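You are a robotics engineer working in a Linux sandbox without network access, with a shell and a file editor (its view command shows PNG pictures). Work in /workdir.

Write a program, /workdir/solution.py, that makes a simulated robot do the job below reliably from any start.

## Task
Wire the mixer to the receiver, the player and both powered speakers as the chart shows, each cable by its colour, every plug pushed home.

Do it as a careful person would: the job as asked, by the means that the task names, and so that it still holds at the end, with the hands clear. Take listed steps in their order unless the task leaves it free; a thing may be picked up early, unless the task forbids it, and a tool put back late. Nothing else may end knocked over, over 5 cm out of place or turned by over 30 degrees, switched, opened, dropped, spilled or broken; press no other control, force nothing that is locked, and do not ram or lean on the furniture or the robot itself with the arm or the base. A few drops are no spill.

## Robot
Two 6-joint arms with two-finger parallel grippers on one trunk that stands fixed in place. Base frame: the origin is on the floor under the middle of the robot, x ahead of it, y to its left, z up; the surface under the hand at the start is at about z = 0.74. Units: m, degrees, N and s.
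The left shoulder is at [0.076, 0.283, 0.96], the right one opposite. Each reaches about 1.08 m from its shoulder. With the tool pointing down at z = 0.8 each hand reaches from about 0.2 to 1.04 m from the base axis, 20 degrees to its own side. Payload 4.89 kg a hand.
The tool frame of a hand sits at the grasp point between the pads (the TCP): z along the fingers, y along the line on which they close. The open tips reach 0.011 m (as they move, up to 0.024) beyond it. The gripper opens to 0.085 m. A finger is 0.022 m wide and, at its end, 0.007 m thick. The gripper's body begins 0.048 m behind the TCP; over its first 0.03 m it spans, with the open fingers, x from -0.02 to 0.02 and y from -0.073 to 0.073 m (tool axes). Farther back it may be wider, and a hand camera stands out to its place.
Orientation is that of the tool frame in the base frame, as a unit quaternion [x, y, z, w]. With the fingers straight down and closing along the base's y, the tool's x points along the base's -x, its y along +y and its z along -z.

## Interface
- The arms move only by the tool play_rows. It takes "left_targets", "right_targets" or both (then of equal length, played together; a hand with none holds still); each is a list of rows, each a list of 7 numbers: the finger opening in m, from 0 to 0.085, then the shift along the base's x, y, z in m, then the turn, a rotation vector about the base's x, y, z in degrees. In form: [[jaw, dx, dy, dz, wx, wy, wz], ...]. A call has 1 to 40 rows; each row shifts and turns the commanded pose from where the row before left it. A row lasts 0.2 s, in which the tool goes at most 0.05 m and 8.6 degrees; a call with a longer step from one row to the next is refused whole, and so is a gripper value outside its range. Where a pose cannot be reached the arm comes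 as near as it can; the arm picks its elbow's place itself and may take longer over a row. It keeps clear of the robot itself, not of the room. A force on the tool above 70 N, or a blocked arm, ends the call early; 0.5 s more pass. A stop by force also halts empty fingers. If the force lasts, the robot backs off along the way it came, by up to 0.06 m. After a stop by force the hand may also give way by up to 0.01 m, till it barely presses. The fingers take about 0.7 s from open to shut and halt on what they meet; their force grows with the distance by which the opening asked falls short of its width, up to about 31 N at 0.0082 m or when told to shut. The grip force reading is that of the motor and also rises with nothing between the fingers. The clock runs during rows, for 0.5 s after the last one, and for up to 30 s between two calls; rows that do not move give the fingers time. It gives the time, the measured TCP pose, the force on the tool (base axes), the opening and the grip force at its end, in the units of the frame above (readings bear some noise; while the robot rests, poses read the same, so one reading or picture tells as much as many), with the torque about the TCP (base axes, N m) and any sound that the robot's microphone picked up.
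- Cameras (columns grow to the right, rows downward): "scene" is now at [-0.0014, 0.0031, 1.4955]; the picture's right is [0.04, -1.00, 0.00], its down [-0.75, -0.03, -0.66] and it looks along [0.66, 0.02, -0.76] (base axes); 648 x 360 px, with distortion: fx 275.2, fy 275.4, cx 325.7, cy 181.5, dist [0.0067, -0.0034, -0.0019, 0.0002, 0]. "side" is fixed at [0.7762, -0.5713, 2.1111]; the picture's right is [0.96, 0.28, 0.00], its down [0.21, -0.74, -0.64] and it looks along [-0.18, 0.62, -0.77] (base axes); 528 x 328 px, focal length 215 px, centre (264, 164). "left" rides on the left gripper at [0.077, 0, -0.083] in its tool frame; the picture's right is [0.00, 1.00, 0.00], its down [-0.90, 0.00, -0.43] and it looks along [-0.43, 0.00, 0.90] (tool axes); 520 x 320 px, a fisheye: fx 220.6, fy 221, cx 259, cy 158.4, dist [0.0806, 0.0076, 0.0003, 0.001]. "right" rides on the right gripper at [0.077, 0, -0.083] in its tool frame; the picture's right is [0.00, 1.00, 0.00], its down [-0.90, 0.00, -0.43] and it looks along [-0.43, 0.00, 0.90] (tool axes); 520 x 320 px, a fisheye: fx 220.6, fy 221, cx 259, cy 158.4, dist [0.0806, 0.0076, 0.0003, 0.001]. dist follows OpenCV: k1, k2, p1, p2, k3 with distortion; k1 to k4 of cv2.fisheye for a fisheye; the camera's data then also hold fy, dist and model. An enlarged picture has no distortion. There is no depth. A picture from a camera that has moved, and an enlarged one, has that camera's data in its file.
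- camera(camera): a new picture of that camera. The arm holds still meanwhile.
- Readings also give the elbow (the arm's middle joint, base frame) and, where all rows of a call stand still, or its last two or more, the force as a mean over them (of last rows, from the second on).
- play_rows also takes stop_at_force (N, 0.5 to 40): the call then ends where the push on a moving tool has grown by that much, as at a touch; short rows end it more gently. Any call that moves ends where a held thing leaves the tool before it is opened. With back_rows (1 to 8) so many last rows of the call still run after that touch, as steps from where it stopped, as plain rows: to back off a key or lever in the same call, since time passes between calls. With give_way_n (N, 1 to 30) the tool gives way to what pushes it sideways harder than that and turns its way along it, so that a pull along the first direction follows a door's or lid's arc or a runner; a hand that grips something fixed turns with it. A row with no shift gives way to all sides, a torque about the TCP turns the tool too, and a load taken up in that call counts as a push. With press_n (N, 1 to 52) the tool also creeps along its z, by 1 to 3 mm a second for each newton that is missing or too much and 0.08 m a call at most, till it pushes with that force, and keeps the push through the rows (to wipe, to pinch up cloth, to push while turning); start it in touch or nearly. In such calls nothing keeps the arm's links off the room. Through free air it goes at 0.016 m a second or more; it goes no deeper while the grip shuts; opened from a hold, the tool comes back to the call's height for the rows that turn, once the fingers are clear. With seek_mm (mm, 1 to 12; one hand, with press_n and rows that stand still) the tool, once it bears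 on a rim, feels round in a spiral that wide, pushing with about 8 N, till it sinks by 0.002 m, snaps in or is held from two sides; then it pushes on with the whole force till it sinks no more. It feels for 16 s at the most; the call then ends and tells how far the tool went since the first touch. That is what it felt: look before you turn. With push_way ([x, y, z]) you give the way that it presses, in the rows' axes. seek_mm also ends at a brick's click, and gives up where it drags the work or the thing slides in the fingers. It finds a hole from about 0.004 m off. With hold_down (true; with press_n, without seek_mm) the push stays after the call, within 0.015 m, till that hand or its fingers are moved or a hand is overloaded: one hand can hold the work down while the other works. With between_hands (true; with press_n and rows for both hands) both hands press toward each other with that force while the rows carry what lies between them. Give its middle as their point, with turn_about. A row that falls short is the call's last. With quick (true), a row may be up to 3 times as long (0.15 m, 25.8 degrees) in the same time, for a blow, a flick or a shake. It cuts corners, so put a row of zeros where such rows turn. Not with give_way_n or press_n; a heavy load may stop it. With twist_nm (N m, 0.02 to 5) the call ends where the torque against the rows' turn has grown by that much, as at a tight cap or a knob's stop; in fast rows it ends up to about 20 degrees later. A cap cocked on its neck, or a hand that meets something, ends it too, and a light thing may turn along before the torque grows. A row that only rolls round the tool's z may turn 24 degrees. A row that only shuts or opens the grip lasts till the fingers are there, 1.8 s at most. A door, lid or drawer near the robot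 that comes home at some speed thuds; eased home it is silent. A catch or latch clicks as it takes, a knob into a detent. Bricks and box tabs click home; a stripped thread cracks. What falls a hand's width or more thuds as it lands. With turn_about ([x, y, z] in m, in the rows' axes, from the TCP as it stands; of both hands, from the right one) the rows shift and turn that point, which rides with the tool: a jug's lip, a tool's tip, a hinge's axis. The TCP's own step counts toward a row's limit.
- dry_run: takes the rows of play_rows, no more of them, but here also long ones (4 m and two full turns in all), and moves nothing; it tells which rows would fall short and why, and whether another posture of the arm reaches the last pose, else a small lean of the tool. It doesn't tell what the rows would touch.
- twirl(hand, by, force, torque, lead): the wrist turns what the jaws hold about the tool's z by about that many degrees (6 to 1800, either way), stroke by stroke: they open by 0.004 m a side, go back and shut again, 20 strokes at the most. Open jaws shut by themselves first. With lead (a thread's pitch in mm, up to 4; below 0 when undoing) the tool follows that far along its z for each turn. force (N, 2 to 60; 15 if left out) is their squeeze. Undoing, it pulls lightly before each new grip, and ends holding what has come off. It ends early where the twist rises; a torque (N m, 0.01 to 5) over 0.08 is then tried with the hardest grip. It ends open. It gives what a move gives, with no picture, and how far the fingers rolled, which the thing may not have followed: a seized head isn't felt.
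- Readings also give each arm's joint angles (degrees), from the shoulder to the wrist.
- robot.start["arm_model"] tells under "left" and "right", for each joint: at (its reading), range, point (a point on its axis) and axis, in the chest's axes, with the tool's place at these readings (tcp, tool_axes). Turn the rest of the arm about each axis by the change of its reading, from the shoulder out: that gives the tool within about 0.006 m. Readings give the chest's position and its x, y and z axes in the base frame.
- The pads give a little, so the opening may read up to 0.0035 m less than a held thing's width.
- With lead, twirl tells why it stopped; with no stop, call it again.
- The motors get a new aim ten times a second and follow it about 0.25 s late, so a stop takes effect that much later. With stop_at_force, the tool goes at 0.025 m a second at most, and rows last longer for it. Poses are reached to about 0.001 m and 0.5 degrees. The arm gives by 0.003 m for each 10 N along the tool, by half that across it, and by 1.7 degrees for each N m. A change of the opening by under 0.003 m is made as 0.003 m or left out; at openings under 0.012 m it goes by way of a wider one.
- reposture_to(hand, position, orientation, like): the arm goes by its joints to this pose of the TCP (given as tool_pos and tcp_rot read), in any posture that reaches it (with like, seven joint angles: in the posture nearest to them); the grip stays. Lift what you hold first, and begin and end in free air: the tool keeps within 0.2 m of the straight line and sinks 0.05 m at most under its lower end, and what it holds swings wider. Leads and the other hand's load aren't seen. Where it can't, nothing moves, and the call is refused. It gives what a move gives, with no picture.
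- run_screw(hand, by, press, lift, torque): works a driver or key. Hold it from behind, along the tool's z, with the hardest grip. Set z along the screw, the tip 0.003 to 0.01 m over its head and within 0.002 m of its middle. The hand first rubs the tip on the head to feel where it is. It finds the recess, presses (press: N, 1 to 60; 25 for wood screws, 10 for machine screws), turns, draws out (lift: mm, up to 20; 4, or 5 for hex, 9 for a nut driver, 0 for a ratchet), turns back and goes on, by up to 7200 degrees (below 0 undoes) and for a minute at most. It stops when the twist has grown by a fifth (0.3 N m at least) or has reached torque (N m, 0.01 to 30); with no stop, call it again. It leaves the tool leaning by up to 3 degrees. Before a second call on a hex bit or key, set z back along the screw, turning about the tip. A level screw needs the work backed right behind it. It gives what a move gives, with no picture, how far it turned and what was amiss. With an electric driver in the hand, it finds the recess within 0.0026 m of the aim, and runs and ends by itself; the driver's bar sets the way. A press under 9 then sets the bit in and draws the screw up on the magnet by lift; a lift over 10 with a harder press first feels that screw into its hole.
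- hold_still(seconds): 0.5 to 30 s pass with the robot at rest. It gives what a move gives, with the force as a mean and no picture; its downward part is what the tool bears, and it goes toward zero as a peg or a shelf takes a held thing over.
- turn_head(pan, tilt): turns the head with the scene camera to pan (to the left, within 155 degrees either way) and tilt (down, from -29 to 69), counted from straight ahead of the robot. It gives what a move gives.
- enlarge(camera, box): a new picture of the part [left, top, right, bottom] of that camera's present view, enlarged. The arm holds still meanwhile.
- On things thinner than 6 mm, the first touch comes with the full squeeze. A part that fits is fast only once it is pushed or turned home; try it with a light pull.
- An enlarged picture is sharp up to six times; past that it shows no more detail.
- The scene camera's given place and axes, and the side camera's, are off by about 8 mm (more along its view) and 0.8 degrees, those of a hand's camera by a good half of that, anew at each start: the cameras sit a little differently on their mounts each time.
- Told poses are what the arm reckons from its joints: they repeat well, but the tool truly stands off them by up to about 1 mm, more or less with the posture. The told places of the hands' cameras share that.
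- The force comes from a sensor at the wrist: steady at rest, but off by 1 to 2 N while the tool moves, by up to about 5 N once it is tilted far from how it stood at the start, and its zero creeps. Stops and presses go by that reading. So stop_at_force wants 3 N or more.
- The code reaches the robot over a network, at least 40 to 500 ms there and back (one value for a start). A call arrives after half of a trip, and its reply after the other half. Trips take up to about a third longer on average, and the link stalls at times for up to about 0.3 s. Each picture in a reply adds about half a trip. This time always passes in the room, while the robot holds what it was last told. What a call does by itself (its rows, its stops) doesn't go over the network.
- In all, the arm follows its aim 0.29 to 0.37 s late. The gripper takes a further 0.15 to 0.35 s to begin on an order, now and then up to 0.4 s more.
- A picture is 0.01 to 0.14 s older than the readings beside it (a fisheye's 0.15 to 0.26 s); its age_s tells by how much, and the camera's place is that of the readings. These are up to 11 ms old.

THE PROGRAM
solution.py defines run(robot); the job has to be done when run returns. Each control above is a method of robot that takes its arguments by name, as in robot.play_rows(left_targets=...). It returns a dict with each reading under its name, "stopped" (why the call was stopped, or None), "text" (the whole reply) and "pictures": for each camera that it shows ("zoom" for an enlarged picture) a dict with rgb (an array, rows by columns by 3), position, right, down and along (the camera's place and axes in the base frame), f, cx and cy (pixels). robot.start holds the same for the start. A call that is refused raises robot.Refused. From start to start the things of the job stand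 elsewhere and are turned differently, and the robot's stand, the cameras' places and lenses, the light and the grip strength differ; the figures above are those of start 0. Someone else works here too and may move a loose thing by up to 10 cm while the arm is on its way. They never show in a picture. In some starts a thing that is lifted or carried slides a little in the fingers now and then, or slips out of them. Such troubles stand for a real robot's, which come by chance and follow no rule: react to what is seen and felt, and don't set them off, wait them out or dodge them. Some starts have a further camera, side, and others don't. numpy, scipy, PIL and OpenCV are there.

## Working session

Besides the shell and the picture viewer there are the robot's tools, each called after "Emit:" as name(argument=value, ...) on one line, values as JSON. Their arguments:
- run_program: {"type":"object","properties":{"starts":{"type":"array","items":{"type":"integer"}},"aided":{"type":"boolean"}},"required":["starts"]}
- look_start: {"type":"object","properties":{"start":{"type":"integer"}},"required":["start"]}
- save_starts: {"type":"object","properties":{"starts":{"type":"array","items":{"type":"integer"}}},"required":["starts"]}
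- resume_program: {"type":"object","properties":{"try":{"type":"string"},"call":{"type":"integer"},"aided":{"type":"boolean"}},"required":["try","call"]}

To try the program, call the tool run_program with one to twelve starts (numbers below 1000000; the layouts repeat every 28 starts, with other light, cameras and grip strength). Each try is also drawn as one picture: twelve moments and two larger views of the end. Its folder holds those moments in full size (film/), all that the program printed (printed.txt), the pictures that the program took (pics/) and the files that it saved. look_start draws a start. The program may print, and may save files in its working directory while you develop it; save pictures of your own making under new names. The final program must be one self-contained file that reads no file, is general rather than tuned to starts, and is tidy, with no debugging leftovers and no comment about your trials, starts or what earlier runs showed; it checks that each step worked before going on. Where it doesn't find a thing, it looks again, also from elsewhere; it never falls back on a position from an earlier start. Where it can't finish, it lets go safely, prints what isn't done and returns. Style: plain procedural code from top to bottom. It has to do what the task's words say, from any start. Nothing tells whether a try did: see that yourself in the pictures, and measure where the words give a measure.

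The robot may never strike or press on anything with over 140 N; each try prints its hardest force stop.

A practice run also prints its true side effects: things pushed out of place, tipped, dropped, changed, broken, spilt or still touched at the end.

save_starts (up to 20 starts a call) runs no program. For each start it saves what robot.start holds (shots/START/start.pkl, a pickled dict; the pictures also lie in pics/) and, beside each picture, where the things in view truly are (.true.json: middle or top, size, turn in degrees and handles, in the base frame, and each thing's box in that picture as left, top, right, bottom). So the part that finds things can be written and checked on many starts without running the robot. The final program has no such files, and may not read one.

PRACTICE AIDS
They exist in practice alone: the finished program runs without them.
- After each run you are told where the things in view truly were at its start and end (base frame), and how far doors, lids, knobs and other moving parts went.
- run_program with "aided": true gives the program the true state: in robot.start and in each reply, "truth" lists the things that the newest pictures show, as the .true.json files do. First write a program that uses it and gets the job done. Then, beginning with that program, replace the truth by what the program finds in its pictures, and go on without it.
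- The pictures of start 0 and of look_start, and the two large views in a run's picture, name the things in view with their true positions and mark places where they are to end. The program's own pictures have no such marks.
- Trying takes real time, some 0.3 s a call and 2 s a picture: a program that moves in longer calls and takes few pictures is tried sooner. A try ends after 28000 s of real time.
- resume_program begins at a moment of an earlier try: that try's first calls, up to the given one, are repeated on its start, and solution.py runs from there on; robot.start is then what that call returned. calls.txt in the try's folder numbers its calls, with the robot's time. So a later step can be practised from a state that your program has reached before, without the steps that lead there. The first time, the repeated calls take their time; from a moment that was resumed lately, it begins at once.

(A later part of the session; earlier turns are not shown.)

```bash
cd /workdir && cat src/b_rig.py; cat rec.py; cat dl.py; cat ed.py
```

```text
# ---------------------------------------------------------------- the equipment

# What the chart shows: for each cable its output socket and its input socket.
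WIRING = {"purple": ("LINE OUT", "LINE 3"), "green": ("OUT B", "MIC 2"), "yellow": ("OUT A", "MIC 1"),
          "white": ("OUT L", "left INPUT"), "orange": ("OUT R", "right INPUT")}
CABLE_LENGTH = {"purple": 0.41, "green": 0.41, "yellow": 0.41, "white": 0.55, "orange": 0.47}

MIXER_HEIGHT = 0.049

# Round marks as inner radius, outer radius and radius of the dark ground about the bright ring.
RINGS = {"xlr": (0.0088, 0.0112, 0.0135), "jack": (0.0037, 0.007, 0.01), "hole": (0.0037, 0.007, 0.0065),
         "knob": (0.0, 0.0055, 0.008)}

# Each device: where to look for it from the mixer, the way its panel faces, its marks and its boxes.
SPEAKER_BOXES = [((0.001, -0.125, -0.105), (0.2, 0.065, 0.265)), ((-0.024, -0.016, 0.068), (0.0, 0.016, 0.1)),
                 ((-0.012, -0.072, 0.068), (0.0, -0.048, 0.1))]
DEVICES = {
    "mixer": {"near": (0, 0, 0), "faces": UP,
              "marks": {"MIC 1": ("xlr", (0, 0.1, 0)), "MIC 2": ("xlr", (0, 0.06, 0)),
                        "LINE 3": ("jack", (0, 0.02, -0.0023)), "LINE 4": ("jack", (0, -0.02, -0.0023)),
                        "OUT L": ("xlr", (0, -0.06, 0)), "OUT R": ("xlr", (0, -0.1, 0)),
                        **{f"knob {k}": ("knob", (-0.05, 0.1 - 0.04 * k, 0.01)) for k in range(6)}},
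              "boxes": [((-0.123, -0.122, -0.05), (0.041, 0.122, -0.003)),
                        ((-0.013, -0.113, -0.01), (0.013, 0.113, -0.001))]},
    "receiver": {"near": (0.145, -0.003, 0.01), "faces": -AHEAD,
                 "marks": {"OUT A": ("xlr", (0, 0.05, 0)), "OUT B": ("xlr", (0, 0, 0))},
                 "boxes": [((0.001, -0.121, -0.06), (0.14, 0.079, 0.035)), ((0.105, -0.121, 0), (0.14, 0.079, 0.2))]},
    "player": {"near": (0.147, -0.083, 0.063), "faces": -AHEAD,
               "marks": {"LINE OUT": ("hole", (0, 0, 0)), "PHONES": ("hole", (0, 0.042, 0))},
               "boxes": [((0.001, -0.028, -0.02), (0.1, 0.138, 0.026))]},
    "left speaker": {"near": (0.2, 0.325, 0.056), "faces": -AHEAD, "boxes": SPEAKER_BOXES,
                     "marks": {"left INPUT": ("xlr", (0, 0, 0)), "left LINK": ("xlr", (0, -0.06, 0))}},
    "right speaker": {"near": (0.2, -0.325, 0.056), "faces": -AHEAD, "boxes": SPEAKER_BOXES,
                      "marks": {"right INPUT": ("xlr", (0, 0, 0)), "right LINK": ("xlr", (0, -0.06, 0))}},
}
MIXER_CONTROLS = np.array([(x, 0.1 - 0.04 * k, 0.003) for x in (-0.05, -0.1, -0.109) for k in range(6)])
HOME_OF = {mark: name for name, device in DEVICES.items() for mark in device["marks"]}


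def device_pose(world, name):
    """Where the device was seen, or else where to look for it."""
    if name in world["devices"]:
        return world["devices"][name]
    return world["devices"]["mixer"] @ make_pose(DEVICES[name]["near"])


def table_height(world):
    return world["devices"]["mixer"][2, 3] - MIXER_HEIGHT


def from_mixer(world, points):
    return carry(np.linalg.inv(world["devices"]["mixer"]), points)


def socket_of(world, name):
    """The middle of a socket's mouth and the way into it."""
    device, pose = DEVICES[HOME_OF[name]], device_pose(world, HOME_OF[name])
    return carry(pose, device["marks"][name][1]), -pose[:3, :3] @ device["faces"]


# ---------------------------------------------------------------- pictures

def read_view(picture, hand, tool):
    """A hand camera's picture with its lens data and the tool pose that it was taken from."""
    return {"rgb": np.asarray(picture["rgb"], np.float32), "hand": hand, "tool": tool,
            "focal": np.array([picture["f"], picture.get("fy", picture["f"])]),
            "centre": np.array([picture["cx"], picture["cy"]]) - 0.5,
            "fisheye": picture["dist"] if picture.get("model") == "fisheye" else None}


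def camera_pose(world, view):
    return view["tool"] @ world["mount"][view["hand"]]


def to_pixels(view, local):
    """Pixel places of points given in the camera's frame."""
    if view["fisheye"] is None:
        scale = 1 / np.maximum(local[..., 2], 1e-6)
    else:
        radius = np.hypot(local[..., 0], local[..., 1]) + 1e-9
        angle = np.arctan2(radius, local[..., 2])
        scale = angle * np.polyval([*view["fisheye"][::-1], 1], angle ** 2) / radius
    return view["centre"] + view["focal"] * local[..., :2] * scale[..., None]


def project(world, view, points):
    return to_pixels(view, carry(np.linalg.inv(camera_pose(world, view)), points))


def sample(image, pixels):
    """The image's values at a two-dimensional array of pixel places; zero outside it."""
    return cv2.remap(image, np.clip(pixels, -9, 9999).astype(np.float32), None, cv2.INTER_LINEAR)


def plane_grid(middle, first, second, half, pitch):
    """A square of points; the rows run along first, the columns along second."""
    steps = np.arange(-round(half / pitch), round(half / pitch) + 1) * pitch
    return middle + steps[:, None, None] * first + steps[None, :, None] * second


def ring_template(kind, pitch):
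    inner, outer, ground = RINGS[kind]
    radius = np.linalg.norm(plane_grid(0, AHEAD, LEFT, ground, pitch), axis=-1)
    bright = np.clip((outer - radius) / pitch / 2 + 0.5, 0, 1)
    if inner:
        bright *= np.clip((radius - inner) / pitch / 2 + 0.5, 0, 1)
    return bright.astype(np.float32), ((radius <= ground) & (radius >= inner - 0.003)).astype(np.float32)


def peak_of(score):
    """Row and column of the highest value, to a fraction of a cell."""
    row, column = np.unravel_index(np.argmax(score), score.shape)
    rows, columns = np.indices(score.shape)
    weight = np.maximum(score - 0.85 * score.max(), 0) * (np.hypot(rows - row, columns - column) < 4) + 1e-12
    return np.array([np.average(rows, weights=weight), np.average(columns, weights=weight)])


def find_marks(world, view, name, reach):
    """Sightings (device, mark, view, ray) of a device's marks within reach of where they are expected."""
    device, pose, pitch = DEVICES[name], device_pose(world, name), 0.0005
    first, second = side_axes(pose[:3, :3] @ device["faces"])
    bright = np.sqrt(view["rgb"].max(-1))
    scores = {}
    for mark, (kind, place) in device["marks"].items():
        template, mask = ring_template(kind, pitch)
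        half = (round(reach / pitch) + len(template) // 2) * pitch
        patch = sample(bright, project(world, view, plane_grid(carry(pose, place), first, second, half, pitch)))
        score = cv2.matchTemplate(patch, template, cv2.TM_CCOEFF_NORMED, mask=mask)
        scores[mark] = np.where(np.abs(score) <= 1, score, 0).astype(np.float32)
    spread = 2 * round(reach / pitch / 5) + 5
    together = sum(cv2.dilate(score, np.ones((spread, spread))) + 0.1 * score for score in scores.values())
    row, column = np.unravel_index(np.argmax(together), together.shape)
    rows, columns = np.indices(together.shape)
    sightings = []
    for mark, score in scores.items():
        score = score * (np.hypot(rows - row, columns - column) < spread)
        if score.max() > (0.62 if device["marks"][mark][0] == "xlr" else 0.8):
            a, b = (peak_of(score) - len(score) // 2) * pitch
            point = carry(pose, device["marks"][mark][1]) + a * first + b * second
            sightings.append((name, mark, view, unit(carry(np.linalg.inv(camera_pose(world, view)), point))))
    return sightings if len(sightings) >= max(2, len(scores) // 2) else []


def adjust(world, sightings):
    """Fits the cameras' mounts and the devices' places to all sightings; returns the usual miss in m."""
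    names = sorted({sighting[0] for sighting in sightings})
    poses = [device_pose(world, name) for name in names]
    device = [names.index(name) for name, _, _, _ in sightings]
    camera = [HANDS.index(view["hand"]) for _, _, view, _ in sightings]
    places = np.array([[*DEVICES[name]["marks"][mark][1], 1] for name, mark, _, _ in sightings])
    tools = np.array([view["tool"] for _, _, view, _ in sightings])
    rays = np.array([ray for _, _, _, ray in sightings])
    doubt = np.array([0.005, 0.005, 0.008, 0.008, 0.008, 0.008] * 2 + [0.05, 0.05, 0.05, 0.02] * len(names))

    def unpack(x):
        x = x * doubt
        mounts = [CAMERA_MOUNT @ nudged(np.eye(4), change) for change in x[:12].reshape(2, 6)]
        devices = [nudged(pose, np.r_[c[:3], 0, 0, c[3]]) for pose, c in zip(poses, x[12:].reshape(-1, 4))]
        return np.array(mounts), np.array(devices)

    def misses(x):
        mounts, devices = unpack(x)
        local = np.linalg.inv(tools @ mounts[camera]) @ devices[device] @ places[:, :, None]
        return np.cross(local[:, :3, 0], rays)

    best = least_squares(lambda x: np.r_[misses(x).ravel() / 0.0005, x], np.zeros(len(doubt)), loss="soft_l1").x
    mounts, devices = unpack(best)
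    world["mount"] = dict(zip(HANDS, mounts))
    world["devices"].update(zip(names, devices))
    return np.median(np.linalg.norm(misses(best), axis=1))


def balance_colours(world, sightings):
    """Sets each camera's colour gains so that the mixer's white knobs and jack rings come out grey."""
    for hand in HANDS:
        whites = []
        for name, mark, view, _ in sightings:
            if view["hand"] == hand and mark in ("knob 4", "knob 5", "LINE 3", "LINE 4"):
                grid = plane_grid(socket_of(world, mark)[0], AHEAD, LEFT, 0.005, 0.0005)
                pixels = sample(view["rgb"], project(world, view, grid)).reshape(-1, 3)
                pixels = pixels[pixels.sum(1) >= np.median(pixels.sum(1))]
                whites.append(pixels[pixels.max(1) <= max(245, pixels.max(1).min())].mean(0))
        world["gains"][hand] = 1 / np.median([white / white.mean() for white in whites or [np.ones(3)]], 0)

# ---- development harness
import pickle, time, traceback
np.set_printoptions(precision=4, suppress=True, linewidth=200)
class Rec:
    def __init__(s, robot):
        s.robot=robot; s.start=robot.start; s.Refused=robot.Refused; s.log=[('start',{},s.pack(robot.start))]; s.real={}; s.t0=time.time(); s.n=0; s.world=None; s.cache={}
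        s.f=open('trace.txt','w')
    def say(s,*a):
        print('[%d %.0fs]'%(s.n,s.world['reading']['time_s'] if s.world else 0),*a,file=s.f,flush=True)
    limit=3200
    def plan(s,world,p):
        if not np.isfinite(p['cost']): return s.say('NO PLAN')
        q=p['plug']; s.say('GO' if p['seat'] else 'ASIDE' if p['width']>0.006 else 'DRAG',q['colour'],'+'.join(p.get('sockets',[])).replace(' ',''),p['hand'][0].upper(),round(p['cost'],1),int(p['lean']),rig(world,q['tip']),q['axis'].round(1),p['pose'][:3,2].round(2),round(p['jaw'],3))
    def pack(s,r):
        return {k:v for k,v in r.items() if k!='pictures'}
    def slim(s,x):
        if isinstance(x,dict):
            if 'rgb' in x:
                if 'slim' not in x: x['slim']={k:(cv2.imencode('.png',v.astype(np.uint8))[1] if k=='rgb' else v) for k,v in x.items() if k in('rgb','hand','tool','focal','centre','fisheye','scale','arms','close')}
                return x['slim']
            return {k:s.slim(v) for k,v in x.items() if k not in('robot','pictures')}
        if isinstance(x,(list,tuple)): return type(x)(s.slim(v) for v in x)
        return x
    def dump(s,tag,world,**kw): s.log.append(('dump',dict(tag=tag,call=s.n,world=s.slim(world),**s.slim(kw)),None))
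    def __getattr__(s,name):
        f=getattr(s.robot,name)
        def g(**kw):
            t=time.time(); s.n+=1; r=f(**kw); e=s.real.setdefault(name,[0,0.]); e[0]+=1; e[1]+=time.time()-t
            s.log.append((name,kw,s.pack(r)))
            x=[l for l in r['text'].split('\n') if l.startswith(('heard','stopped')) or 'first touch' in l or 'short' in l]
            if x: s.say('     !',' | '.join(x).replace('; the commanded pose is now the measured one','')[:260])
            return r
        return g
    def save(s):
        pickle.dump(s.log,open('log.pkl','wb')); print('REAL',{k:(n,round(t)) for k,(n,t) in s.real.items()},round(time.time()-s.t0),'cpu',round(time.process_time()))
_run=run
def run(robot):
    global R
    R=Rec(robot)
    try: _run(R)
    except Exception: print(traceback.format_exc()[-900:])
    finally: R.save()
def rig(world,p): return (p-world['devices']['mixer'][:3,3]).round(3)
np.set_printoptions(precision=3)
import glob,pickle,sys,time
exec(compile(''.join(open(f).read() for f in sorted(glob.glob('src/*.py'))),'solution.py','exec'))
exec(open('draw.py').read())
from logs import grid
def unslim(x):
    if isinstance(x,dict) and 'seated' in x: x={'denied':[],'views':[],'tried':[],'shifts':[],'pushed':{},'stuck':{},'crept':[],'pressed':[],'slipped':False,**x}
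    if isinstance(x,dict) and 'fore' in x and x['range'].shape==(6,2): return {**x,'range':np.clip(x['range'].T,*SOUND_ANGLES)}
    if isinstance(x,dict):
        if 'rgb' in x:
            return {'close':x.get('scale',0)>2700,**x,'rgb':cv2.imdecode(x['rgb'],cv2.IMREAD_COLOR).astype(np.float32)}
        return {k:unslim(v) for k,v in x.items()}
    if isinstance(x,(list,tuple)): return type(x)(unslim(v) for v in x)
    return x
def rawlog(d): return pickle.load(open((d if d.startswith('runs') else f'runs/{d}')+'/log.pkl','rb'))
def dumps(d,tag=None,call=None):
    for n,kw,r in rawlog(d):
        if n=='dump' and tag in(None,kw['tag']) and call in (None,kw['call']): yield unslim(kw)
class _R:
    quiet=False
    def say(s,*a):
        s.last=a
        if not s.quiet: print(*a)
    def dump(s,*a,**k): pass
    def plan(s,world,p):
        if not np.isfinite(p['cost']): return print('NO PLAN')
        q=p['plug']; print('GO' if p['seat'] else 'ASIDE' if p['width']>0.006 else 'DRAG',q['colour'],'+'.join(p.get('sockets',[])).replace(' ',''),p['hand'][0].upper(),round(p['cost'],1),int(p['lean']),rig(world,q['tip']),q['axis'].round(1),p['pose'][:3,2].round(2),round(p['jaw'],3))
R=_R()
def rig(world,p): return (p-world['devices']['mixer'][:3,3]).round(3)
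def world9(s):
    D=list(dumps(f'009_start{s}','survey')); w=D[-1]['world']; w['plugs']={}; w['cables']={}
    for d in D:
        C=trace_cables(w,d['views'],d['mid'],0.24)
        for c in C:
            F=[{**settled(w,p),'views':d['views']} for p in find_plugs(w,d['views'],c,C[c])]
            w['cables'][c]=np.concatenate([w['cables'].get(c,C[c][:0]),centre_line(w,d['views'],c,C[c],F)])
            w['plugs'][c]=w['plugs'].get(c,[])+F
    return w,D
def sub(f,a,b):
    f='src/'+f if not f.endswith('.py') or '/' not in f and f[1]=='_' else f
    s=open(f).read(); assert s.count(a)==1,(f,a,s.count(a)); open(f,'w').write(s.replace(a,b))
```

```bash
cd /workdir && cat fake.py; cat t54.py; cat t52.py; cat tr.py; cat t56.py; ls runs | tail -5; ls runs/018* | head
```

```text
# smoke test: a fake robot that obeys rows and replays stored pictures
exec(open('dl.py').read()); np.set_printoptions(precision=3,suppress=True)
from t16 import state
run_='010_start3'; L=[kw for n,kw,_ in rawlog(run_) if n=='dump']; d=unslim(L[0]); w=d['world']
w.update(heard=set(),tries=dict.fromkeys(WIRING,0),tried=[],plugs={},cables={}); w['jaw']=dict.fromkeys(HANDS,OPEN)
class Fake:
    n=0; t=0
    def play_rows(s,**kw):
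        h='left' if 'left_targets' in kw else 'right'; rows=np.array(kw[h+'_targets']); assert len(rows)<=40 and np.isfinite(rows).all()
        assert np.linalg.norm(rows[:,1:4],axis=1).max()<=0.05 and np.linalg.norm(rows[:,4:],axis=1).max()<=8.6 and 0<=rows[0,0]<=0.085
        P=tool_pose(w,h)
        for r in rows: P=nudged(P,np.r_[r[1:4],np.radians(r[4:])]); s.t+=max(0.2,np.linalg.norm(r[1:4])/0.022 if 'stop_at_force' in kw else 0)
        s.t+=1
        if 'seek_mm' in kw: P=shifted(P,0.01*np.array(kw['push_way']))
        r=dict(w['reading']); r[h+'_tool_pos']=P[:3,3]; r[h+'_tcp_rot']=Rotation.from_matrix(P[:3,:3]).as_quat(); r['stopped']=None
        r[h+'_width']=rows[0,0] or 0.0145; r['text']='heard: snap' if 'press_n' in kw and 'seek_mm' not in kw else ''; r['time_s']=s.t; return r
w['robot']=Fake(); k=[0]
def snapshot(world,hand,target,radius):
    k[0]+=radius>0.07; return {**d['views'][k[0]%3],'close':False}
_m=match_plug
def match_plug(world,view,plug,*a): return {**_m(world,view,plug,*a),'tip':plug['tip'],'axis':plug['axis'],'quality':0.5}
R.limit=700
R.say=lambda *a: a[0] in ('survey','held','check','reached','shut','pushed','rocked') or print('[%d %d]'%(w['robot'].t,time.process_time()),*a)
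wire_up(w)
# replan hard situations
exec(open('t50.py').read().split("if __name__")[0])
import re
def cases(pats,lo):
    for f in sorted(sum([glob.glob('runs/%s_*/trace.txt'%p) for p in pats],[])):
        cur=None; last=None
        for l in open(f):
            m=re.match(r'\[(\d+) (\d+)s\] *(.*)',l.rstrip())
            if not m: continue
            c,t,b=m.groups(); w=b.split()
            if w[0] in('GO','DRAG','ASIDE'):
                cur=w[1]; k=[i for i,x in enumerate(w) if x in('L','R')][0]; last=None
                if float(w[k+1])>lo: yield f[5:8]+'/'+f[14:-10]+':'+c+':'+cur,' '.join([w[0]]+w[k:k+3])
            if b.startswith('NO PLAN') and last!='N': last='N'; yield f[5:8]+'/'+f[14:-10]+':'+c+':'+cur,'NONE'
def go(x):
    a,old=x; w=load(a)['world']; c=a.split(':')[2]; P=w['plugs'][c] or unseen_plug(w,c); t=time.process_time()
    if not P: return a+' no plug'
    p=choose_plan(w,P); o='%s %s => '%(a,old)
    if not np.isfinite(p['cost']): return o+'NONE'
    o+='%s %s %.1f l%d j%.0f al%.0f q%.2f at %s z%s'%('GO' if p['seat'] else 'ASIDE' if p['width']>.006 else 'DRAG',p['hand'][0],p['cost'],p['lean'],p['jaw']*1000,p.get('along',0)*1000,p['plug'].get('quality',0),rig(w,carry(p['pose'],[0,0,.02])).round(2),p['pose'][:3,2].round(1))
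    return re.sub(' +',' ',o+' cpu%d'%(time.process_time()-t)).replace('0.','.')
if __name__=='__main__':
    from multiprocessing import Pool
    C=[(a,'') for a in sys.argv[1:]] or list(cases(['013','016','018'],17))
    for o in Pool(2).imap(go,C): print(o,flush=True)
# empty-hand snags: force and line of action in the tool frame
exec(open('dl.py').read()); np.set_printoptions(precision=3,suppress=True,linewidth=220)
for run_ in sorted(glob.glob(sys.argv[1])):
    L=[(n,kw,r) for n,kw,r in rawlog(run_) if n not in('dump','start')]; last=-9; k=0
    for i,(name,kw,r) in enumerate(L[:-1]):
        if name!='play_rows' or not r['stopped'] or 'force' not in r['stopped']: continue
        h='left' if 'left_targets' in kw else 'right'; rows=np.array(kw[h+'_targets'])
        if rows[0,0]==0 or kw.get('stop_at_force')==6: continue
        k=k+1 if i-last<8 else 0; last=i
        if k not in(0,1,3,7,30,90): continue
        r2=L[i+1][2]
        if h+'_ft_force' not in r2: continue
        Rm=Rotation.from_quat(r[h+'_tcp_rot']).as_matrix(); F=(np.array(r[h+'_ft_force'])-r2[h+'_ft_force']); T=(np.array(r[h+'_torque'])-r2[h+'_torque'])@Rm; f=F@Rm
        print(run_[5:],i+1,k,h[0],'z',Rm[:,2].round(1),'x',Rm[:,0].round(1),'F',F.round(1),'f',f.round(1),'p',np.cross(f,T)/max(f@f,1),np.array(r[h+'_tool_pos']))
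import sys,re
for d in sys.argv[1:]:
    d='%s_start%s'%tuple(d.split('/')); out=[]; t=0
    for l in open(f'runs/{d}/trace.txt'):
        m=re.match(r'\[(\d+) (\d+)s\] *(.*)',l.rstrip())
        if not m: continue
        c,t,b=m.groups(); b=re.sub(r'(?<!\d)0\.','.',re.sub(r' +',' ',b).replace('[ ','[').replace(' ]',']'))
        w=b.split()
        if w[0]=='survey': out.append('s'); continue
        if w[0] in('gender','reached','shut','brought','direct','SEATED'): continue
        if w[0]=='face': out.append('f:'+w[-1][0]); continue
        if w[0]=='check':
            if float(w[1])<0.38: out.append('chk'+w[1])
            continue
        if w[0]=='review':
            if float(w[-2])<0.3 or float(w[-1])>2: out.append(b)
            continue
        if w[0]=='held':
            a=float(re.search(r'\] ([\d.]+) ',b).group(1))
            if a>5 or '/' not in w[1] or min(map(float,w[1].split('/')))<0.3: out.append('h%s:%d°'%(w[1],a))
            continue
        if w[0]=='!':
            s='/'.join(re.findall('snap|pop|thud|click',' '.join(re.findall('heard:[^|]*',b))))
            for k,v in (('thing left','LEFT-TOOL'),('changed by as much','touch'),('grown','touch'),('passed its limit','FORCE'),('blocked','BLOCKED'),('out of reach','REACH')):
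                if k in b: s+=' '+v+'@'+c; break
            if not s and 'first touch' not in b: s='!'+b[2:90]
            if s: out.append(s.strip())
            continue
        if w[0] in('pushed','rocked'):
            if not out[-1].startswith('snap'): out.append(b[:b.index(']')+1])
            continue
        if w[0] in('GO','ASIDE','DRAG'): out.append('\n%s %s'%(c,b[:b.rindex('[')].strip())); continue
        if b.startswith('no route'): out.append('nr'); continue
        out.append(b[:60])
    print('==',d,t+'s',open(f'runs/{d}/printed.txt').read().split('REAL')[0].strip()[-600:],' '.join(out))
# review estimate against truth
import glob,re,pickle,sys,collections,numpy as np
OFF={'MIC 1':(0,.1,.8),'MIC 2':(0,.06,.8),'LINE 3':(0,.02,.791),'OUT L':(0,-.06,.8),'OUT R':(0,-.1,.8),'OUT A':(.134,.047,.799),'OUT B':(.134,-.003,.799),'LINE OUT':(.143,-.083,.852),'left INPUT':(.189,.325,.845),'right INPUT':(.189,-.325,.845)}
D=collections.defaultdict(list)
for d in sorted(sum([glob.glob('runs/%s_*'%p) for p in sys.argv[1:]],[])):
    L=pickle.load(open(d+'/log.pkl','rb')); m=[kw['world']['devices']['mixer'][:2,3] for n,kw,r in L if n=='dump'][0]
    m=np.r_[np.round((m-[.627,.03])/.05)*.05+[.627,.03],0]; Rr=[r for n,kw,r in L if n not in('dump','start')]
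    for l in open(d+'/trace.txt'):
        g=re.match(r'\[(\d+) \d+s\] review (.*) (\S+) (\S+)$',l.strip())
        if not g: continue
        c,s,q,o=int(g[1]),g[2],float(g[3]),float(g[4]); home=m+OFF[s]; t=None
        for r in Rr[:c][::-1]:
            P=[np.array(x['centre']) for x in r.get('truth') or [] if 'plug' in x['name'] and np.linalg.norm(np.array(x['centre'])-home)<.008]
            if P: t=round((P[0]-home)@([0,0,1] if OFF[s][0]==0 else [-1,0,0])*1000); break
        if t is not None: D[s,t].append(o)
for k in sorted(D): v=np.array(D[k]); print(k,len(v),'mean %.2f sd %.2f max %.1f min %.1f'%(v.mean(),v.std(),v.max(),v.min()))
018_start74
018_start76
018_start77
018_start81
018_start83
runs/018_start59:
calls.txt
film
film.png
log.pkl
pics
printed.txt
solution.py
trace.txt
```

```bash
cd /workdir && python3 t52.py 'runs/018_*' 2>&1 | cut -c1-200 | head -50; cat mkresume.py | head -20; cat t50.py | head -12
```

```text
018_start60 244 0 l z [ 0.3  0.2 -0.9] x [0.1 1.  0.2] F [ 1.4 -5.7 -3.2] f [-6.1  1.3  2.4] p [ 0.002 -0.005  0.007] [0.735 0.28  0.917]
018_start60 247 1 l z [ 0.3  0.2 -0.9] x [0.2 1.  0.2] F [  2.7  -9.4 -12.1] f [-11.5   1.8  10.3] p [ 0.014 -0.005  0.016] [0.738 0.256 1.005]
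018_start67 220 0 l z [ 0.2  0.3 -0.9] x [0.9 0.4 0.3] F [-0.8 -1.7 -5.7] f [-3.2  2.4  4.5] p [-0.014  0.056 -0.039] [0.758 0.04  0.897]
018_start67 222 1 l z [ 0.3  0.4 -0.9] x [0.9 0.3 0.4] F [ 1.3  1.7 -5.9] f [-0.6  0.6  6.2] p [-0.009  0.025 -0.003] [0.73  0.005 0.894]
018_start67 226 3 l z [ 0.2  0.3 -0.9] x [0.9 0.3 0.3] F [ 0.  -0.9 -6.4] f [-2.2  2.1  5.7] p [-0.011  0.045 -0.021] [0.753 0.04  0.897]
018_start67 234 7 l z [ 0.3  0.3 -0.9] x [0.9 0.3 0.4] F [ 2.4  1.5 -6.1] f [0.3 0.8 6.7] p [ 0.012  0.031 -0.004] [ 0.726 -0.002  0.889]
018_start67 287 0 l z [ 0.2  0.2 -1. ] x [0.8 0.5 0.3] F [-0.8 -5.4 -0.2] f [-3.5  4.1 -1. ] p [ 0.004 -0.018 -0.091] [0.717 0.019 0.887]
018_start67 289 1 l z [ 0.3  0.2 -0.9] x [0.8 0.5 0.3] F [ 0.2 -4.1  0.6] f [-1.6  3.6 -1.2] p [-0.005 -0.038 -0.109] [0.716 0.016 0.886]
018_start67 293 3 l z [ 0.3  0.2 -0.9] x [0.9 0.4 0.4] F [-0.3 -1.7  1.5] f [-0.3  1.4 -1.8] p [-0.002 -0.068 -0.05 ] [ 0.713 -0.015  0.882]
018_start67 301 7 l z [ 0.3  0.2 -0.9] x [0.9 0.4 0.4] F [ 0.7 -0.3 -0.7] f [0.2 0.6 0.8] p [ 0.037  0.111 -0.087] [ 0.711 -0.014  0.882]
018_start67 353 30 l z [ 0.4  0.1 -0.9] x [0.8 0.3 0.4] F [-0.6 -0.4  1. ] f [-0.2  0.2 -1.2] p [ 0.019  0.018 -0.001] [ 0.719 -0.023  0.884]
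018_start67 473 90 l z [ 0.5 -0.  -0.9] x [0.8 0.4 0.5] F [ 0.1 -1.   0.4] f [-0.1  1.  -0.3] p [-0.017 -0.041 -0.139] [ 0.715 -0.042  0.88 ]
018_start69 174 0 l z [ 0.5 -0.5 -0.7] x [0.8 0.6 0.1] F [ 0.8 -1.4  0.4] f [-0.3  1.4  0.8] p [-0.053 -0.017  0.012] [0.572 0.253 0.807]
018_start72 358 0 l z [ 0.5 -0.8 -0.3] x [0.8 0.5 0.1] F [-1.9  0.9 -2.8] f [-1.4 -3.1 -0.8] p [-0.007 -0.001  0.016] [0.836 0.419 0.862]
018_start77 489 0 r z [ 0.1  0.4 -0.9] x [-0.7 -0.7 -0.3] F [-0.5 -0.2 -3.7] f [ 1.7 -0.5  3.3] p [ 0.005  0.01  -0.001] [ 0.702 -0.043  0.904]
018_start77 491 1 r z [ 0.1  0.4 -0.9] x [-0.5 -0.8 -0.4] F [-0.2 -0.6 -5.9] f [ 2.8 -0.8  5.2] p [ 0.001  0.001 -0.001] [ 0.69  -0.047  0.909]
018_start77 495 3 r z [ 0.1  0.4 -0.9] x [-0.4 -0.8 -0.4] F [ 0.5 -4.  -4.6] f [ 4.9 -2.4  2.8] p [-0.005 -0.014 -0.003] [ 0.689 -0.044  0.908]
018_start77 503 7 r z [ 0.1  0.4 -0.9] x [-0.5 -0.8 -0.4] F [ 0.1 -1.3 -4.9] f [ 3.  -1.2  3.9] p [-0.001  0.017  0.006] [ 0.69  -0.04   0.915]
# usage: mkresume.py run/start:call 'python statements using world'
import sys,base64
from t16 import *
a,c=sys.argv[1].split(':'); w=state('%s_start%s'%tuple(a.split('/')),int(c))
keep={k:w[k] for k in ('arms','mount','gains','devices','cables','last seen','pushed','seated','tries','jaw')}
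keep['plugs']={k:[] for k in WIRING}
keep['lenses']={h:{**v,'slim':{},'rgb':np.zeros(v['rgb'].shape[:2]+(0,))} for h,v in w['lenses'].items()}
src=''.join(open(f).read() for f in sorted(glob.glob('src/*.py')))
src+='''
def run(robot):
    import pickle,base64
    world={"robot":robot,"reading":robot.start,"held":{},"heard":set(),"slipped":False,"views":[],"stuck":{},"crept":[],"pressed":[],"tried":[],"shifts":[],"denied":[]}
    world.update(pickle.loads(base64.b64decode(%r)))
    R.world=world
    world["reading"]=robot.hold_still(seconds=0.5)
    %s
'''%(base64.b64encode(pickle.dumps(keep)),sys.argv[2])
open('solution.py','w').write(src+open('rec.py').read())
print(list(w['seated']))
# breakdown of shift plans on a stored survey
exec(open('dl.py').read()); R.quiet=True; np.set_printoptions(precision=3,suppress=True,linewidth=220)
def load(a):
    r,call=a.split(':')[:2]; run_='%s_start%s'%tuple(r.split('/'))
    d=unslim([kw for n,kw,_ in rawlog(run_) if n=='dump' and kw['tag']=='survey' and kw['call']<=int(call)][-1]); d['world']['views']=d['views']; return d
if __name__=='__main__':
  for a in sys.argv[1:]:
    d=load(a); w=d['world']; c=a.split(':')[2]; print('==',a)
    for p in w['plugs'][c]+unseen_plug(w,c):
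        path=lead_of(w,p); print(' plug',rig(w,p['tip']),round(p.get('quality',0),2),'lead',len(path),np.linalg.norm(np.diff(path,axis=0),axis=1).sum().round(3))
        if a.endswith(':p'): print('   ',' '.join('%d,%d,%d'%tuple(rig(w,q)*1000) for q in path))
        G=lead_grips(w,p); places=resting_places(w,p,next_socket(w,c))
```

```bash
cd /workdir && cat t15.py | head -20; python3 t15.py 018/67:205:240 2>&1 | cut -c1-190; python3 t15.py 018/60:238:256 | cut -c1-190
```

```text
exec(open('dl.py').read())
def show(run_,a,b):
    n=0
    for name,kw,r in rawlog(run_):
        if name in('dump','start'): continue
        n+=1
        if a<=n<=b and name=='play_rows':
            h='left' if 'left_targets' in kw else 'right'; rows=np.array(kw[h+'_targets'])
            print(n,h,len(rows),rows[0,0].round(3),(rows[:,1:4].sum(0)*1000).round(1),rows[:,4:].sum(0).round(1),r[h+'_tool_pos'],r[h+'_ft_force'],r[h+'_width'],r[h+'_joint angles'],(r['stopped'] or '')[:330])
if __name__=='__main__':
  for a in sys.argv[1:]:
    p=a.split(':'); print(a); show('%s_start%s'%tuple(p[0].split('/')),int(p[1]),int(p[2]))
018/67:205:240
205 left 3 0.085 [0. 0. 0.] [0. 0. 0.] [0.7987, 0.2698, 1.0186] [-0.5, 1.3, 1.7] 0.085 [-8.3, 27.2, 0.0, 84.1, 125.9, 59.9, 147.7] 
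207 left 14 0.085 [  46.6 -180.8   31.3] [ 38.4   7.  -20.5] [0.845, 0.089, 1.0492] [0.0, 0.5, -0.3] 0.085 [16.1, 53.4, 0.0, 26.8, 84.7, 97.9, 145.4] 
209 left 5 0.085 [-34.2 -10.8  -8.4] [  5.5  -1.9 -23.3] [0.8106, 0.0781, 1.0419] [0.1, 0.4, -0.7] 0.085 [18.5, 43.9, 0.0, 46.7, 98.9, 101.5, 123.4] 
210 left 5 0.085 [-33.9 -10.7  -9.5] [  7.   -1.4 -22.3] [0.7767, 0.0674, 1.0319] [-0.3, 0.8, -0.3] 0.085 [21.0, 37.8, 0.0, 60.5, 110.6, 104.9, 102.1] 
212 left 2 0.085 [ 0.  0. 10.] [ 0. -0.  0.] [0.7767, 0.0675, 1.0423] [-0.3, 0.7, -1.0] 0.085 [21.0, 37.5, 0.0, 59.4, 109.2, 104.9, 102.1] 
213 left 11 0.085 [-15.7 223.8 -48.2] [-41.7  -6.  -18.9] [0.7608, 0.2915, 0.9936] [0.3, 0.9, 2.3] 0.085 [-13.2, 24.1, 0.0, 95.1, 131.2, 51.1, 56.7] 
215 left 15 0.016 [ -6.8 -86.9 -58.7] [ 33.2 -21.2 -60.5] [0.7539, 0.2042, 0.9347] [-0.2, 1.0, 1.1] 0.0156 [0.7, 30.2, 0.0, 87.1, 126.1, 72.2, -1.9] 
216 left 31 0.016 [ -14.4 -185.8 -125.6] [  64.1    1.2 -146.3] [0.7394, 0.0189, 0.8094] [-0.1, 2.2, -0.4] 0.0152 [29.0, 52.9, 0.0, 67.4, 123.3, 117.7, -129.1] 
217 left 14 0.016 [ 12.5  17.8 -41.8] [ 0.4  0.  -0. ] [0.7404, 0.0218, 0.8008] [-3.4, -0.2, -0.7] 0.0156 [28.8, 53.4, 0.0, 67.9, 124.5, 117.6, -129.8] stopped in row 5 (left hand): the forc
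218 left 2 0.016 [-0.2 -0.2  0.5] [0. 0. 0.] [0.7405, 0.0212, 0.802] [-2.5, 1.0, -1.3] 0.0152 [28.9, 53.6, 0.0, 67.5, 124.0, 118.1, -129.7] 
219 left 3 0.016 [-12.  -17.5  43.7] [0. 0. 0.] [0.7296, 0.0041, 0.8453] [-0.6, 0.9, -2.3] 0.0156 [30.4, 50.7, 0.0, 65.6, 118.4, 118.2, -127.9] 
220 left 11 0.016 [109.  134.4 209.3] [-21.5   4.9   6.6] [0.7582, 0.0404, 0.8967] [-1.0, -0.1, -6.1] 0.0156 [25.8, 47.5, 0.0, 62.5, 113.2, 113.4, -130.7] stopped in row 4 (left hand): the f
221 left 3 0.016 [-28.6 -36.3 -51.4] [ 4.1 -2.2 -2. ] [0.7286, 0.0041, 0.8464] [-0.2, 1.6, -0.4] 0.0156 [30.2, 50.3, 0.0, 66.0, 118.7, 117.3, -128.0] 
222 left 9 0.016 [  0.    0.  218.2] [-0.  0. -0.] [0.7297, 0.0055, 0.8937] [0.4, 2.0, -6.3] 0.0156 [30.2, 47.8, 0.0, 63.3, 113.0, 117.8, -127.9] stopped in row 3 (left hand): the force on t
223 left 3 0.016 [ -1.1  -1.4 -47.3] [-0.7 -0.1 -0.1] [0.7283, 0.0026, 0.8484] [-0.9, 0.3, -0.4] 0.0156 [30.2, 50.2, 0.0, 65.9, 118.4, 117.0, -127.9] 
224 left 9 0.016 [  0.    0.  227.7] [-0. -0. -0.] [0.7291, 0.0037, 0.8934] [0.8, 1.4, -6.6] 0.0156 [30.2, 47.7, 0.0, 63.5, 113.2, 117.4, -127.9] stopped in row 3 (left hand): the force on t
225 left 3 0.016 [ -0.8  -1.1 -45. ] [-0.6 -0.1 -0.1] [0.7271, 0.0014, 0.8498] [-0.5, 0.8, -1.0] 0.0156 [30.2, 49.8, 0.0, 66.5, 119.2, 116.6, -127.9] 
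226 left 10 0.016 [ 94.8 138.7 183.6] [-18.6   7.3 -11.8] [0.753, 0.04, 0.8967] [-0.2, -0.2, -7.2] 0.0156 [25.3, 46.0, 0.0, 65.2, 115.7, 111.0, -136.1] stopped in row 3 (left hand): the forc
227 left 3 0.016 [-25.9 -38.6 -46.9] [ 3.7 -3.8  2.9] [0.7271, 0.0008, 0.8522] [-0.2, 0.7, -0.8] 0.0156 [30.0, 49.3, 0.0, 67.0, 119.9, 115.7, -128.2] 
228 left 8 0.016 [  0.    0.  208.3] [ 0. -0. -0.] [0.7269, 0.0018, 0.8917] [1.1, 1.7, -6.5] 0.0152 [30.1, 47.0, 0.0, 64.9, 115.2, 116.0, -128.1] stopped in row 2 (left hand): the force on t
229 left 2 0.016 [  0.2  -1.  -39.5] [-0.4 -0.2 -0.1] [0.7267, -0.0002, 0.8539] [0.3, 0.2, -0.5] 0.0156 [30.0, 49.0, 0.0, 67.5, 120.7, 115.4, -128.2] 
230 left 8 0.016 [  0.   0. 207.] [-0. -0.  0.] [0.7278, 0.0009, 0.8914] [1.2, 2.4, -6.1] 0.0156 [30.1, 47.1, 0.0, 64.8, 115.4, 116.0, -128.0] stopped in row 2 (left hand): the force on the 
231 left 2 0.016 [ -1.1  -1.1 -37.5] [-0.8 -0.5  0. ] [0.7262, -0.002, 0.8551] [-0.6, 0.3, -0.8] 0.0156 [30.0, 48.7, 0.0, 67.8, 121.3, 114.9, -128.0] 
232 left 11 0.016 [ 59.6 189.6 214.4] [-26.7   1.4  20.3] [0.7387, 0.0369, 0.8946] [-0.1, -0.2, -6.5] 0.0156 [25.9, 44.3, 0.0, 68.7, 118.3, 110.7, -127.5] stopped in row 3 (left hand): the f
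233 left 3 0.016 [-12.5 -38.9 -39.5] [ 4.1 -1.3 -4.1] [0.7249, -0.0031, 0.8579] [-0.3, 0.5, -0.6] 0.0156 [29.9, 48.1, 0.0, 68.4, 121.8, 113.9, -127.9] 
234 left 8 0.016 [  0.    0.  203.9] [-0. -0. -0.] [0.7256, -0.002, 0.8893] [1.6, 2.0, -6.4] 0.0156 [29.9, 46.3, 0.0, 66.6, 117.9, 114.3, -127.7] stopped in row 2 (left hand): the force on t
235 left 2 0.016 [ -0.7  -1.1 -31.4] [-0.3 -0.  -0.1] [0.7249, -0.0041, 0.8598] [-0.8, 0.5, -0.3] 0.0156 [29.8, 47.9, 0.0, 68.6, 122.2, 113.6, -128.3] 
236 left 8 0.016 [  0.    0.  202.4] [-0.  0.  0.] [0.7254, -0.0033, 0.8888] [1.3, 2.1, -6.2] 0.0156 [29.9, 46.3, 0.0, 66.9, 118.4, 114.0, -128.1] stopped in row 2 (left hand): the force on 
237 left 2 0.016 [ -0.5  -0.8 -29. ] [-0.5 -0.1 -0.2] [0.7243, -0.0052, 0.8621] [-0.2, 0.5, -0.4] 0.0156 [29.9, 47.7, 0.0, 68.6, 122.0, 113.5, -128.1] 
238 left 10 0.016 [ 37.4 158.2 211.1] [-17.4   2.9  14.3] [0.7312, 0.0219, 0.8935] [0.9, 1.0, -7.2] 0.0156 [27.3, 44.2, 0.0, 69.5, 119.7, 111.1, -128.0] stopped in row 2 (left hand): the for
239 left 2 0.016 [ -6.9 -27.1 -31.4] [ 2.3 -0.8 -2.5] [0.7232, -0.0063, 0.8647] [-0.4, 0.6, -0.9] 0.0156 [29.8, 47.3, 0.0, 68.8, 122.1, 112.6, -128.1] 
240 left 8 0.016 [  0.    0.  198.6] [-0.  0. -0.] [0.7237, -0.0052, 0.8878] [1.2, 2.3, -6.3] 0.0156 [29.8, 46.0, 0.0, 67.3, 118.9, 113.0, -127.9] stopped in row 2 (left hand): the force on 
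018/60:238:256
238 left 2 0.0 [ 2.7  6.9 29.5] [0. 0. 0.] [0.7582, 0.1724, 0.9799] [2.2, -0.7, -1.1] 0.0044 [-1.9, 39.8, 0.0, 62.8, 85.1, 55.6, 73.7] 
239 right 28 0.085 [-227.2 -747.3   24.1] [ 0.6 25.8 44.6] [0.4013, -0.5606, 1.101] [-0.4, 1.0, -0.4] 0.0853 [-43.8, -20.6, 0.0, 112.8, 92.5, 89.8, -23.6] 
240 left 35 0.0 [ 23.9  96.2 -41.5] [  72.4  -53.3 -185.7] [0.7813, 0.2699, 0.9383] [-0.9, -1.8, -3.7] 0.0044 [11.2, 34.5, 0.0, 89.9, 147.3, 121.6, -116.1] 
241 left 5 0.0 [   0.8   -1.2 -169. ] [-0.2 -0.  -0. ] [0.7833, 0.2695, 0.772] [0.5, 1.1, -0.2] 0.0044 [11.1, 50.0, 0.0, 92.2, 165.3, 121.3, -115.9] stopped in row 5 (left hand): the force o
242 left 3 0.018 [0. 0. 0.] [0. 0. 0.] [0.7832, 0.2694, 0.7722] [0.0, 0.4, -1.2] 0.0184 [11.1, 50.0, 0.0, 92.2, 165.3, 121.3, -115.9] 
243 left 3 0.018 [-30.  -31.2  59. ] [0. 0. 0.] [0.7531, 0.2383, 0.8307] [-0.2, 0.8, -2.8] 0.0184 [14.4, 42.2, 0.0, 95.4, 158.8, 122.5, -112.4] 
244 left 7 0.018 [-23.2  55.  109.5] [-29.8   3.1  24.7] [0.7346, 0.2795, 0.9166] [1.6, -5.4, -4.8] 0.018 [4.8, 27.8, 0.0, 96.0, 139.5, 102.0, -93.2] stopped in row 6 (left hand): the force 
245 left 3 0.018 [  6.9 -13.7 -31.1] [10.  -1.2 -8.3] [0.7419, 0.2676, 0.8859] [0.2, 0.3, -1.6] 0.0184 [8.5, 32.5, 0.0, 96.3, 146.2, 110.5, -100.2] 
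246 left 3 0.018 [ 0.   0.  51.9] [-0. -0. -0.] [0.7419, 0.2652, 0.9354] [1.3, -6.8, -8.3] 0.018 [8.6, 28.6, 0.0, 93.9, 139.9, 110.2, -100.3] 
247 left 14 0.018 [-31.3  73.9  96.1] [-39.    5.8  37.1] [0.7383, 0.2559, 1.0052] [3.2, -10.2, -14.7] 0.018 [7.1, 23.5, 0.0, 88.0, 126.8, 103.1, -96.5] stopped in row 7 (left hand): the for
248 left 4 0.018 [  3.6  11.7 -41.5] [ 7.9 -2.  -2.7] [0.7429, 0.2689, 0.9683] [0.5, -0.8, -2.6] 0.0184 [8.7, 26.6, 0.0, 91.7, 135.5, 111.4, -100.0] 
249 left 15 0.018 [-32.3  70.2  63.2] [-40.    5.6  36.5] [0.7426, 0.2599, 1.0503] [1.5, -0.1, -2.7] 0.0184 [7.8, 22.1, 0.0, 83.7, 121.7, 106.3, -98.3] stopped in row 6 (left hand): the forc
250 left 3 0.018 [  0.3   9.  -53.7] [ 5.1 -1.7 -1. ] [0.7405, 0.2686, 0.9978] [0.1, -0.1, -2.0] 0.0184 [8.9, 24.7, 0.0, 89.9, 131.8, 111.8, -100.1] 
251 left 6 0.018 [-64.   65.2  24.5] [-30.1  -2.5  -0.8] [0.6772, 0.3332, 1.0225] [1.0, -0.2, -0.7] 0.0184 [-9.7, 8.8, 0.0, 107.2, 136.6, 76.7, -108.9] 
252 left 3 0.085 [0. 0. 0.] [0. 0. 0.] [0.6772, 0.3331, 1.0225] [0.8, -0.5, -0.6] 0.0853 [-9.7, 8.8, 0.0, 107.2, 136.5, 76.8, -108.9] 
254 left 7 0.085 [ 85.1 -21.1  23.3] [ 10.3  11.5 -27.3] [0.7616, 0.3122, 1.0454] [0.9, 0.3, -1.0] 0.0853 [-4.7, 25.4, 0.0, 74.8, 105.8, 82.8, -133.8] 
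256 left 9 0.085 [  32.  -173.2  -19.9] [ 32.9  10.4 -41.3] [0.7943, 0.1391, 1.0259] [0.0, 0.7, -2.0] 0.0853 [18.3, 47.9, 0.0, 40.4, 82.8, 114.1, -152.6] 
```

```bash
cd /workdir && python3 t56.py 018 2>&1 | head -40; grep -c PRESS runs/018_*/trace.txt; grep -h "review LINE 3" runs/018_*/trace.txt | tr '\n' ' '
```

```text
('LINE 3', 0) 15 mean 0.09 sd 0.70 max 1.1 min -1.7
('LINE 3', 1) 1 mean 1.00 sd 0.00 max 1.0 min 1.0
('LINE 3', 2) 2 mean 1.20 sd 0.00 max 1.2 min 1.2
('LINE 3', 7) 2 mean 15.05 sd 0.05 max 15.1 min 15.0
('LINE OUT', 0) 15 mean -0.02 sd 0.31 max 0.5 min -0.6
('LINE OUT', 7) 2 mean 15.15 sd 7.15 max 22.3 min 8.0
('MIC 1', 0) 20 mean 0.07 sd 0.30 max 0.7 min -0.4
('MIC 2', 0) 13 mean 0.50 sd 0.74 max 1.6 min -1.5
('MIC 2', 1) 3 mean 1.00 sd 0.78 max 2.0 min 0.1
('OUT A', 0) 15 mean 0.22 sd 0.48 max 1.9 min -0.1
('OUT A', 1) 3 mean 0.73 sd 0.29 max 1.1 min 0.4
('OUT B', 0) 15 mean 0.30 sd 0.29 max 1.0 min -0.2
('OUT B', 1) 2 mean 1.15 sd 0.35 max 1.5 min 0.8
('OUT B', 2) 1 mean 3.50 sd 0.00 max 3.5 min 3.5
('OUT B', 3) 2 mean 3.05 sd 0.15 max 3.2 min 2.9
('OUT L', 0) 14 mean 0.58 sd 0.32 max 1.1 min -0.1
('OUT L', 1) 4 mean 1.15 sd 0.38 max 1.5 min 0.5
('OUT R', 0) 16 mean -0.19 sd 0.21 max 0.1 min -0.6
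('OUT R', 1) 1 mean 0.20 sd 0.00 max 0.2 min 0.2
('left INPUT', 0) 16 mean 0.43 sd 0.18 max 0.9 min 0.2
('left INPUT', 1) 2 mean 1.10 sd 0.00 max 1.1 min 1.1
('right INPUT', 0) 17 mean 0.05 sd 0.26 max 0.7 min -0.3
runs/018_start59/trace.txt:0
runs/018_start60/trace.txt:1
runs/018_start62/trace.txt:0
runs/018_start67/trace.txt:1
runs/018_start69/trace.txt:0
runs/018_start71/trace.txt:1
runs/018_start72/trace.txt:1
runs/018_start74/trace.txt:0
runs/018_start76/trace.txt:0
runs/018_start77/trace.txt:1
runs/018_start81/trace.txt:0
runs/018_start83/trace.txt:0
[496 1898s] review LINE 3 0.54 -1.0 [668 2697s] review LINE 3 0.68 0.5 [723 2923s] review LINE 3 0.55 0.4 [837 3359s] review LINE 3 0.52 0.4 [404 1461s] review LINE 3 0.46 0.5 [755 1828s] review LINE 3 0.66 15.0 [823 2046s] review LINE 3 0.66 15.1 [1132 3249s] review LINE 3 0.52 1.0 [422 1707s] review LINE 3 0.43 0.1 [466 1812s] review LINE 3 0.45 1.1 [516 1984s] review LINE 3 0.48 0.7 [422 1702s] review LINE 3 0.52 0.3 [474 1884s] review LINE 3 0.54 0.3 [430 1614s] review LINE 3 0.5 -1.7 [408 1643s] review LINE 3 0.63 -0.6 [404 1528s] review LINE 3 0.63 0.4 [581 2119s] review LINE 3 0.55 1.2 [633 2288s] review LINE 3 0.54 1.2 [368 1355s] review LINE 3 0.65 0.3 [476 1845s] review LINE 3 0.43 -0.4 
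```

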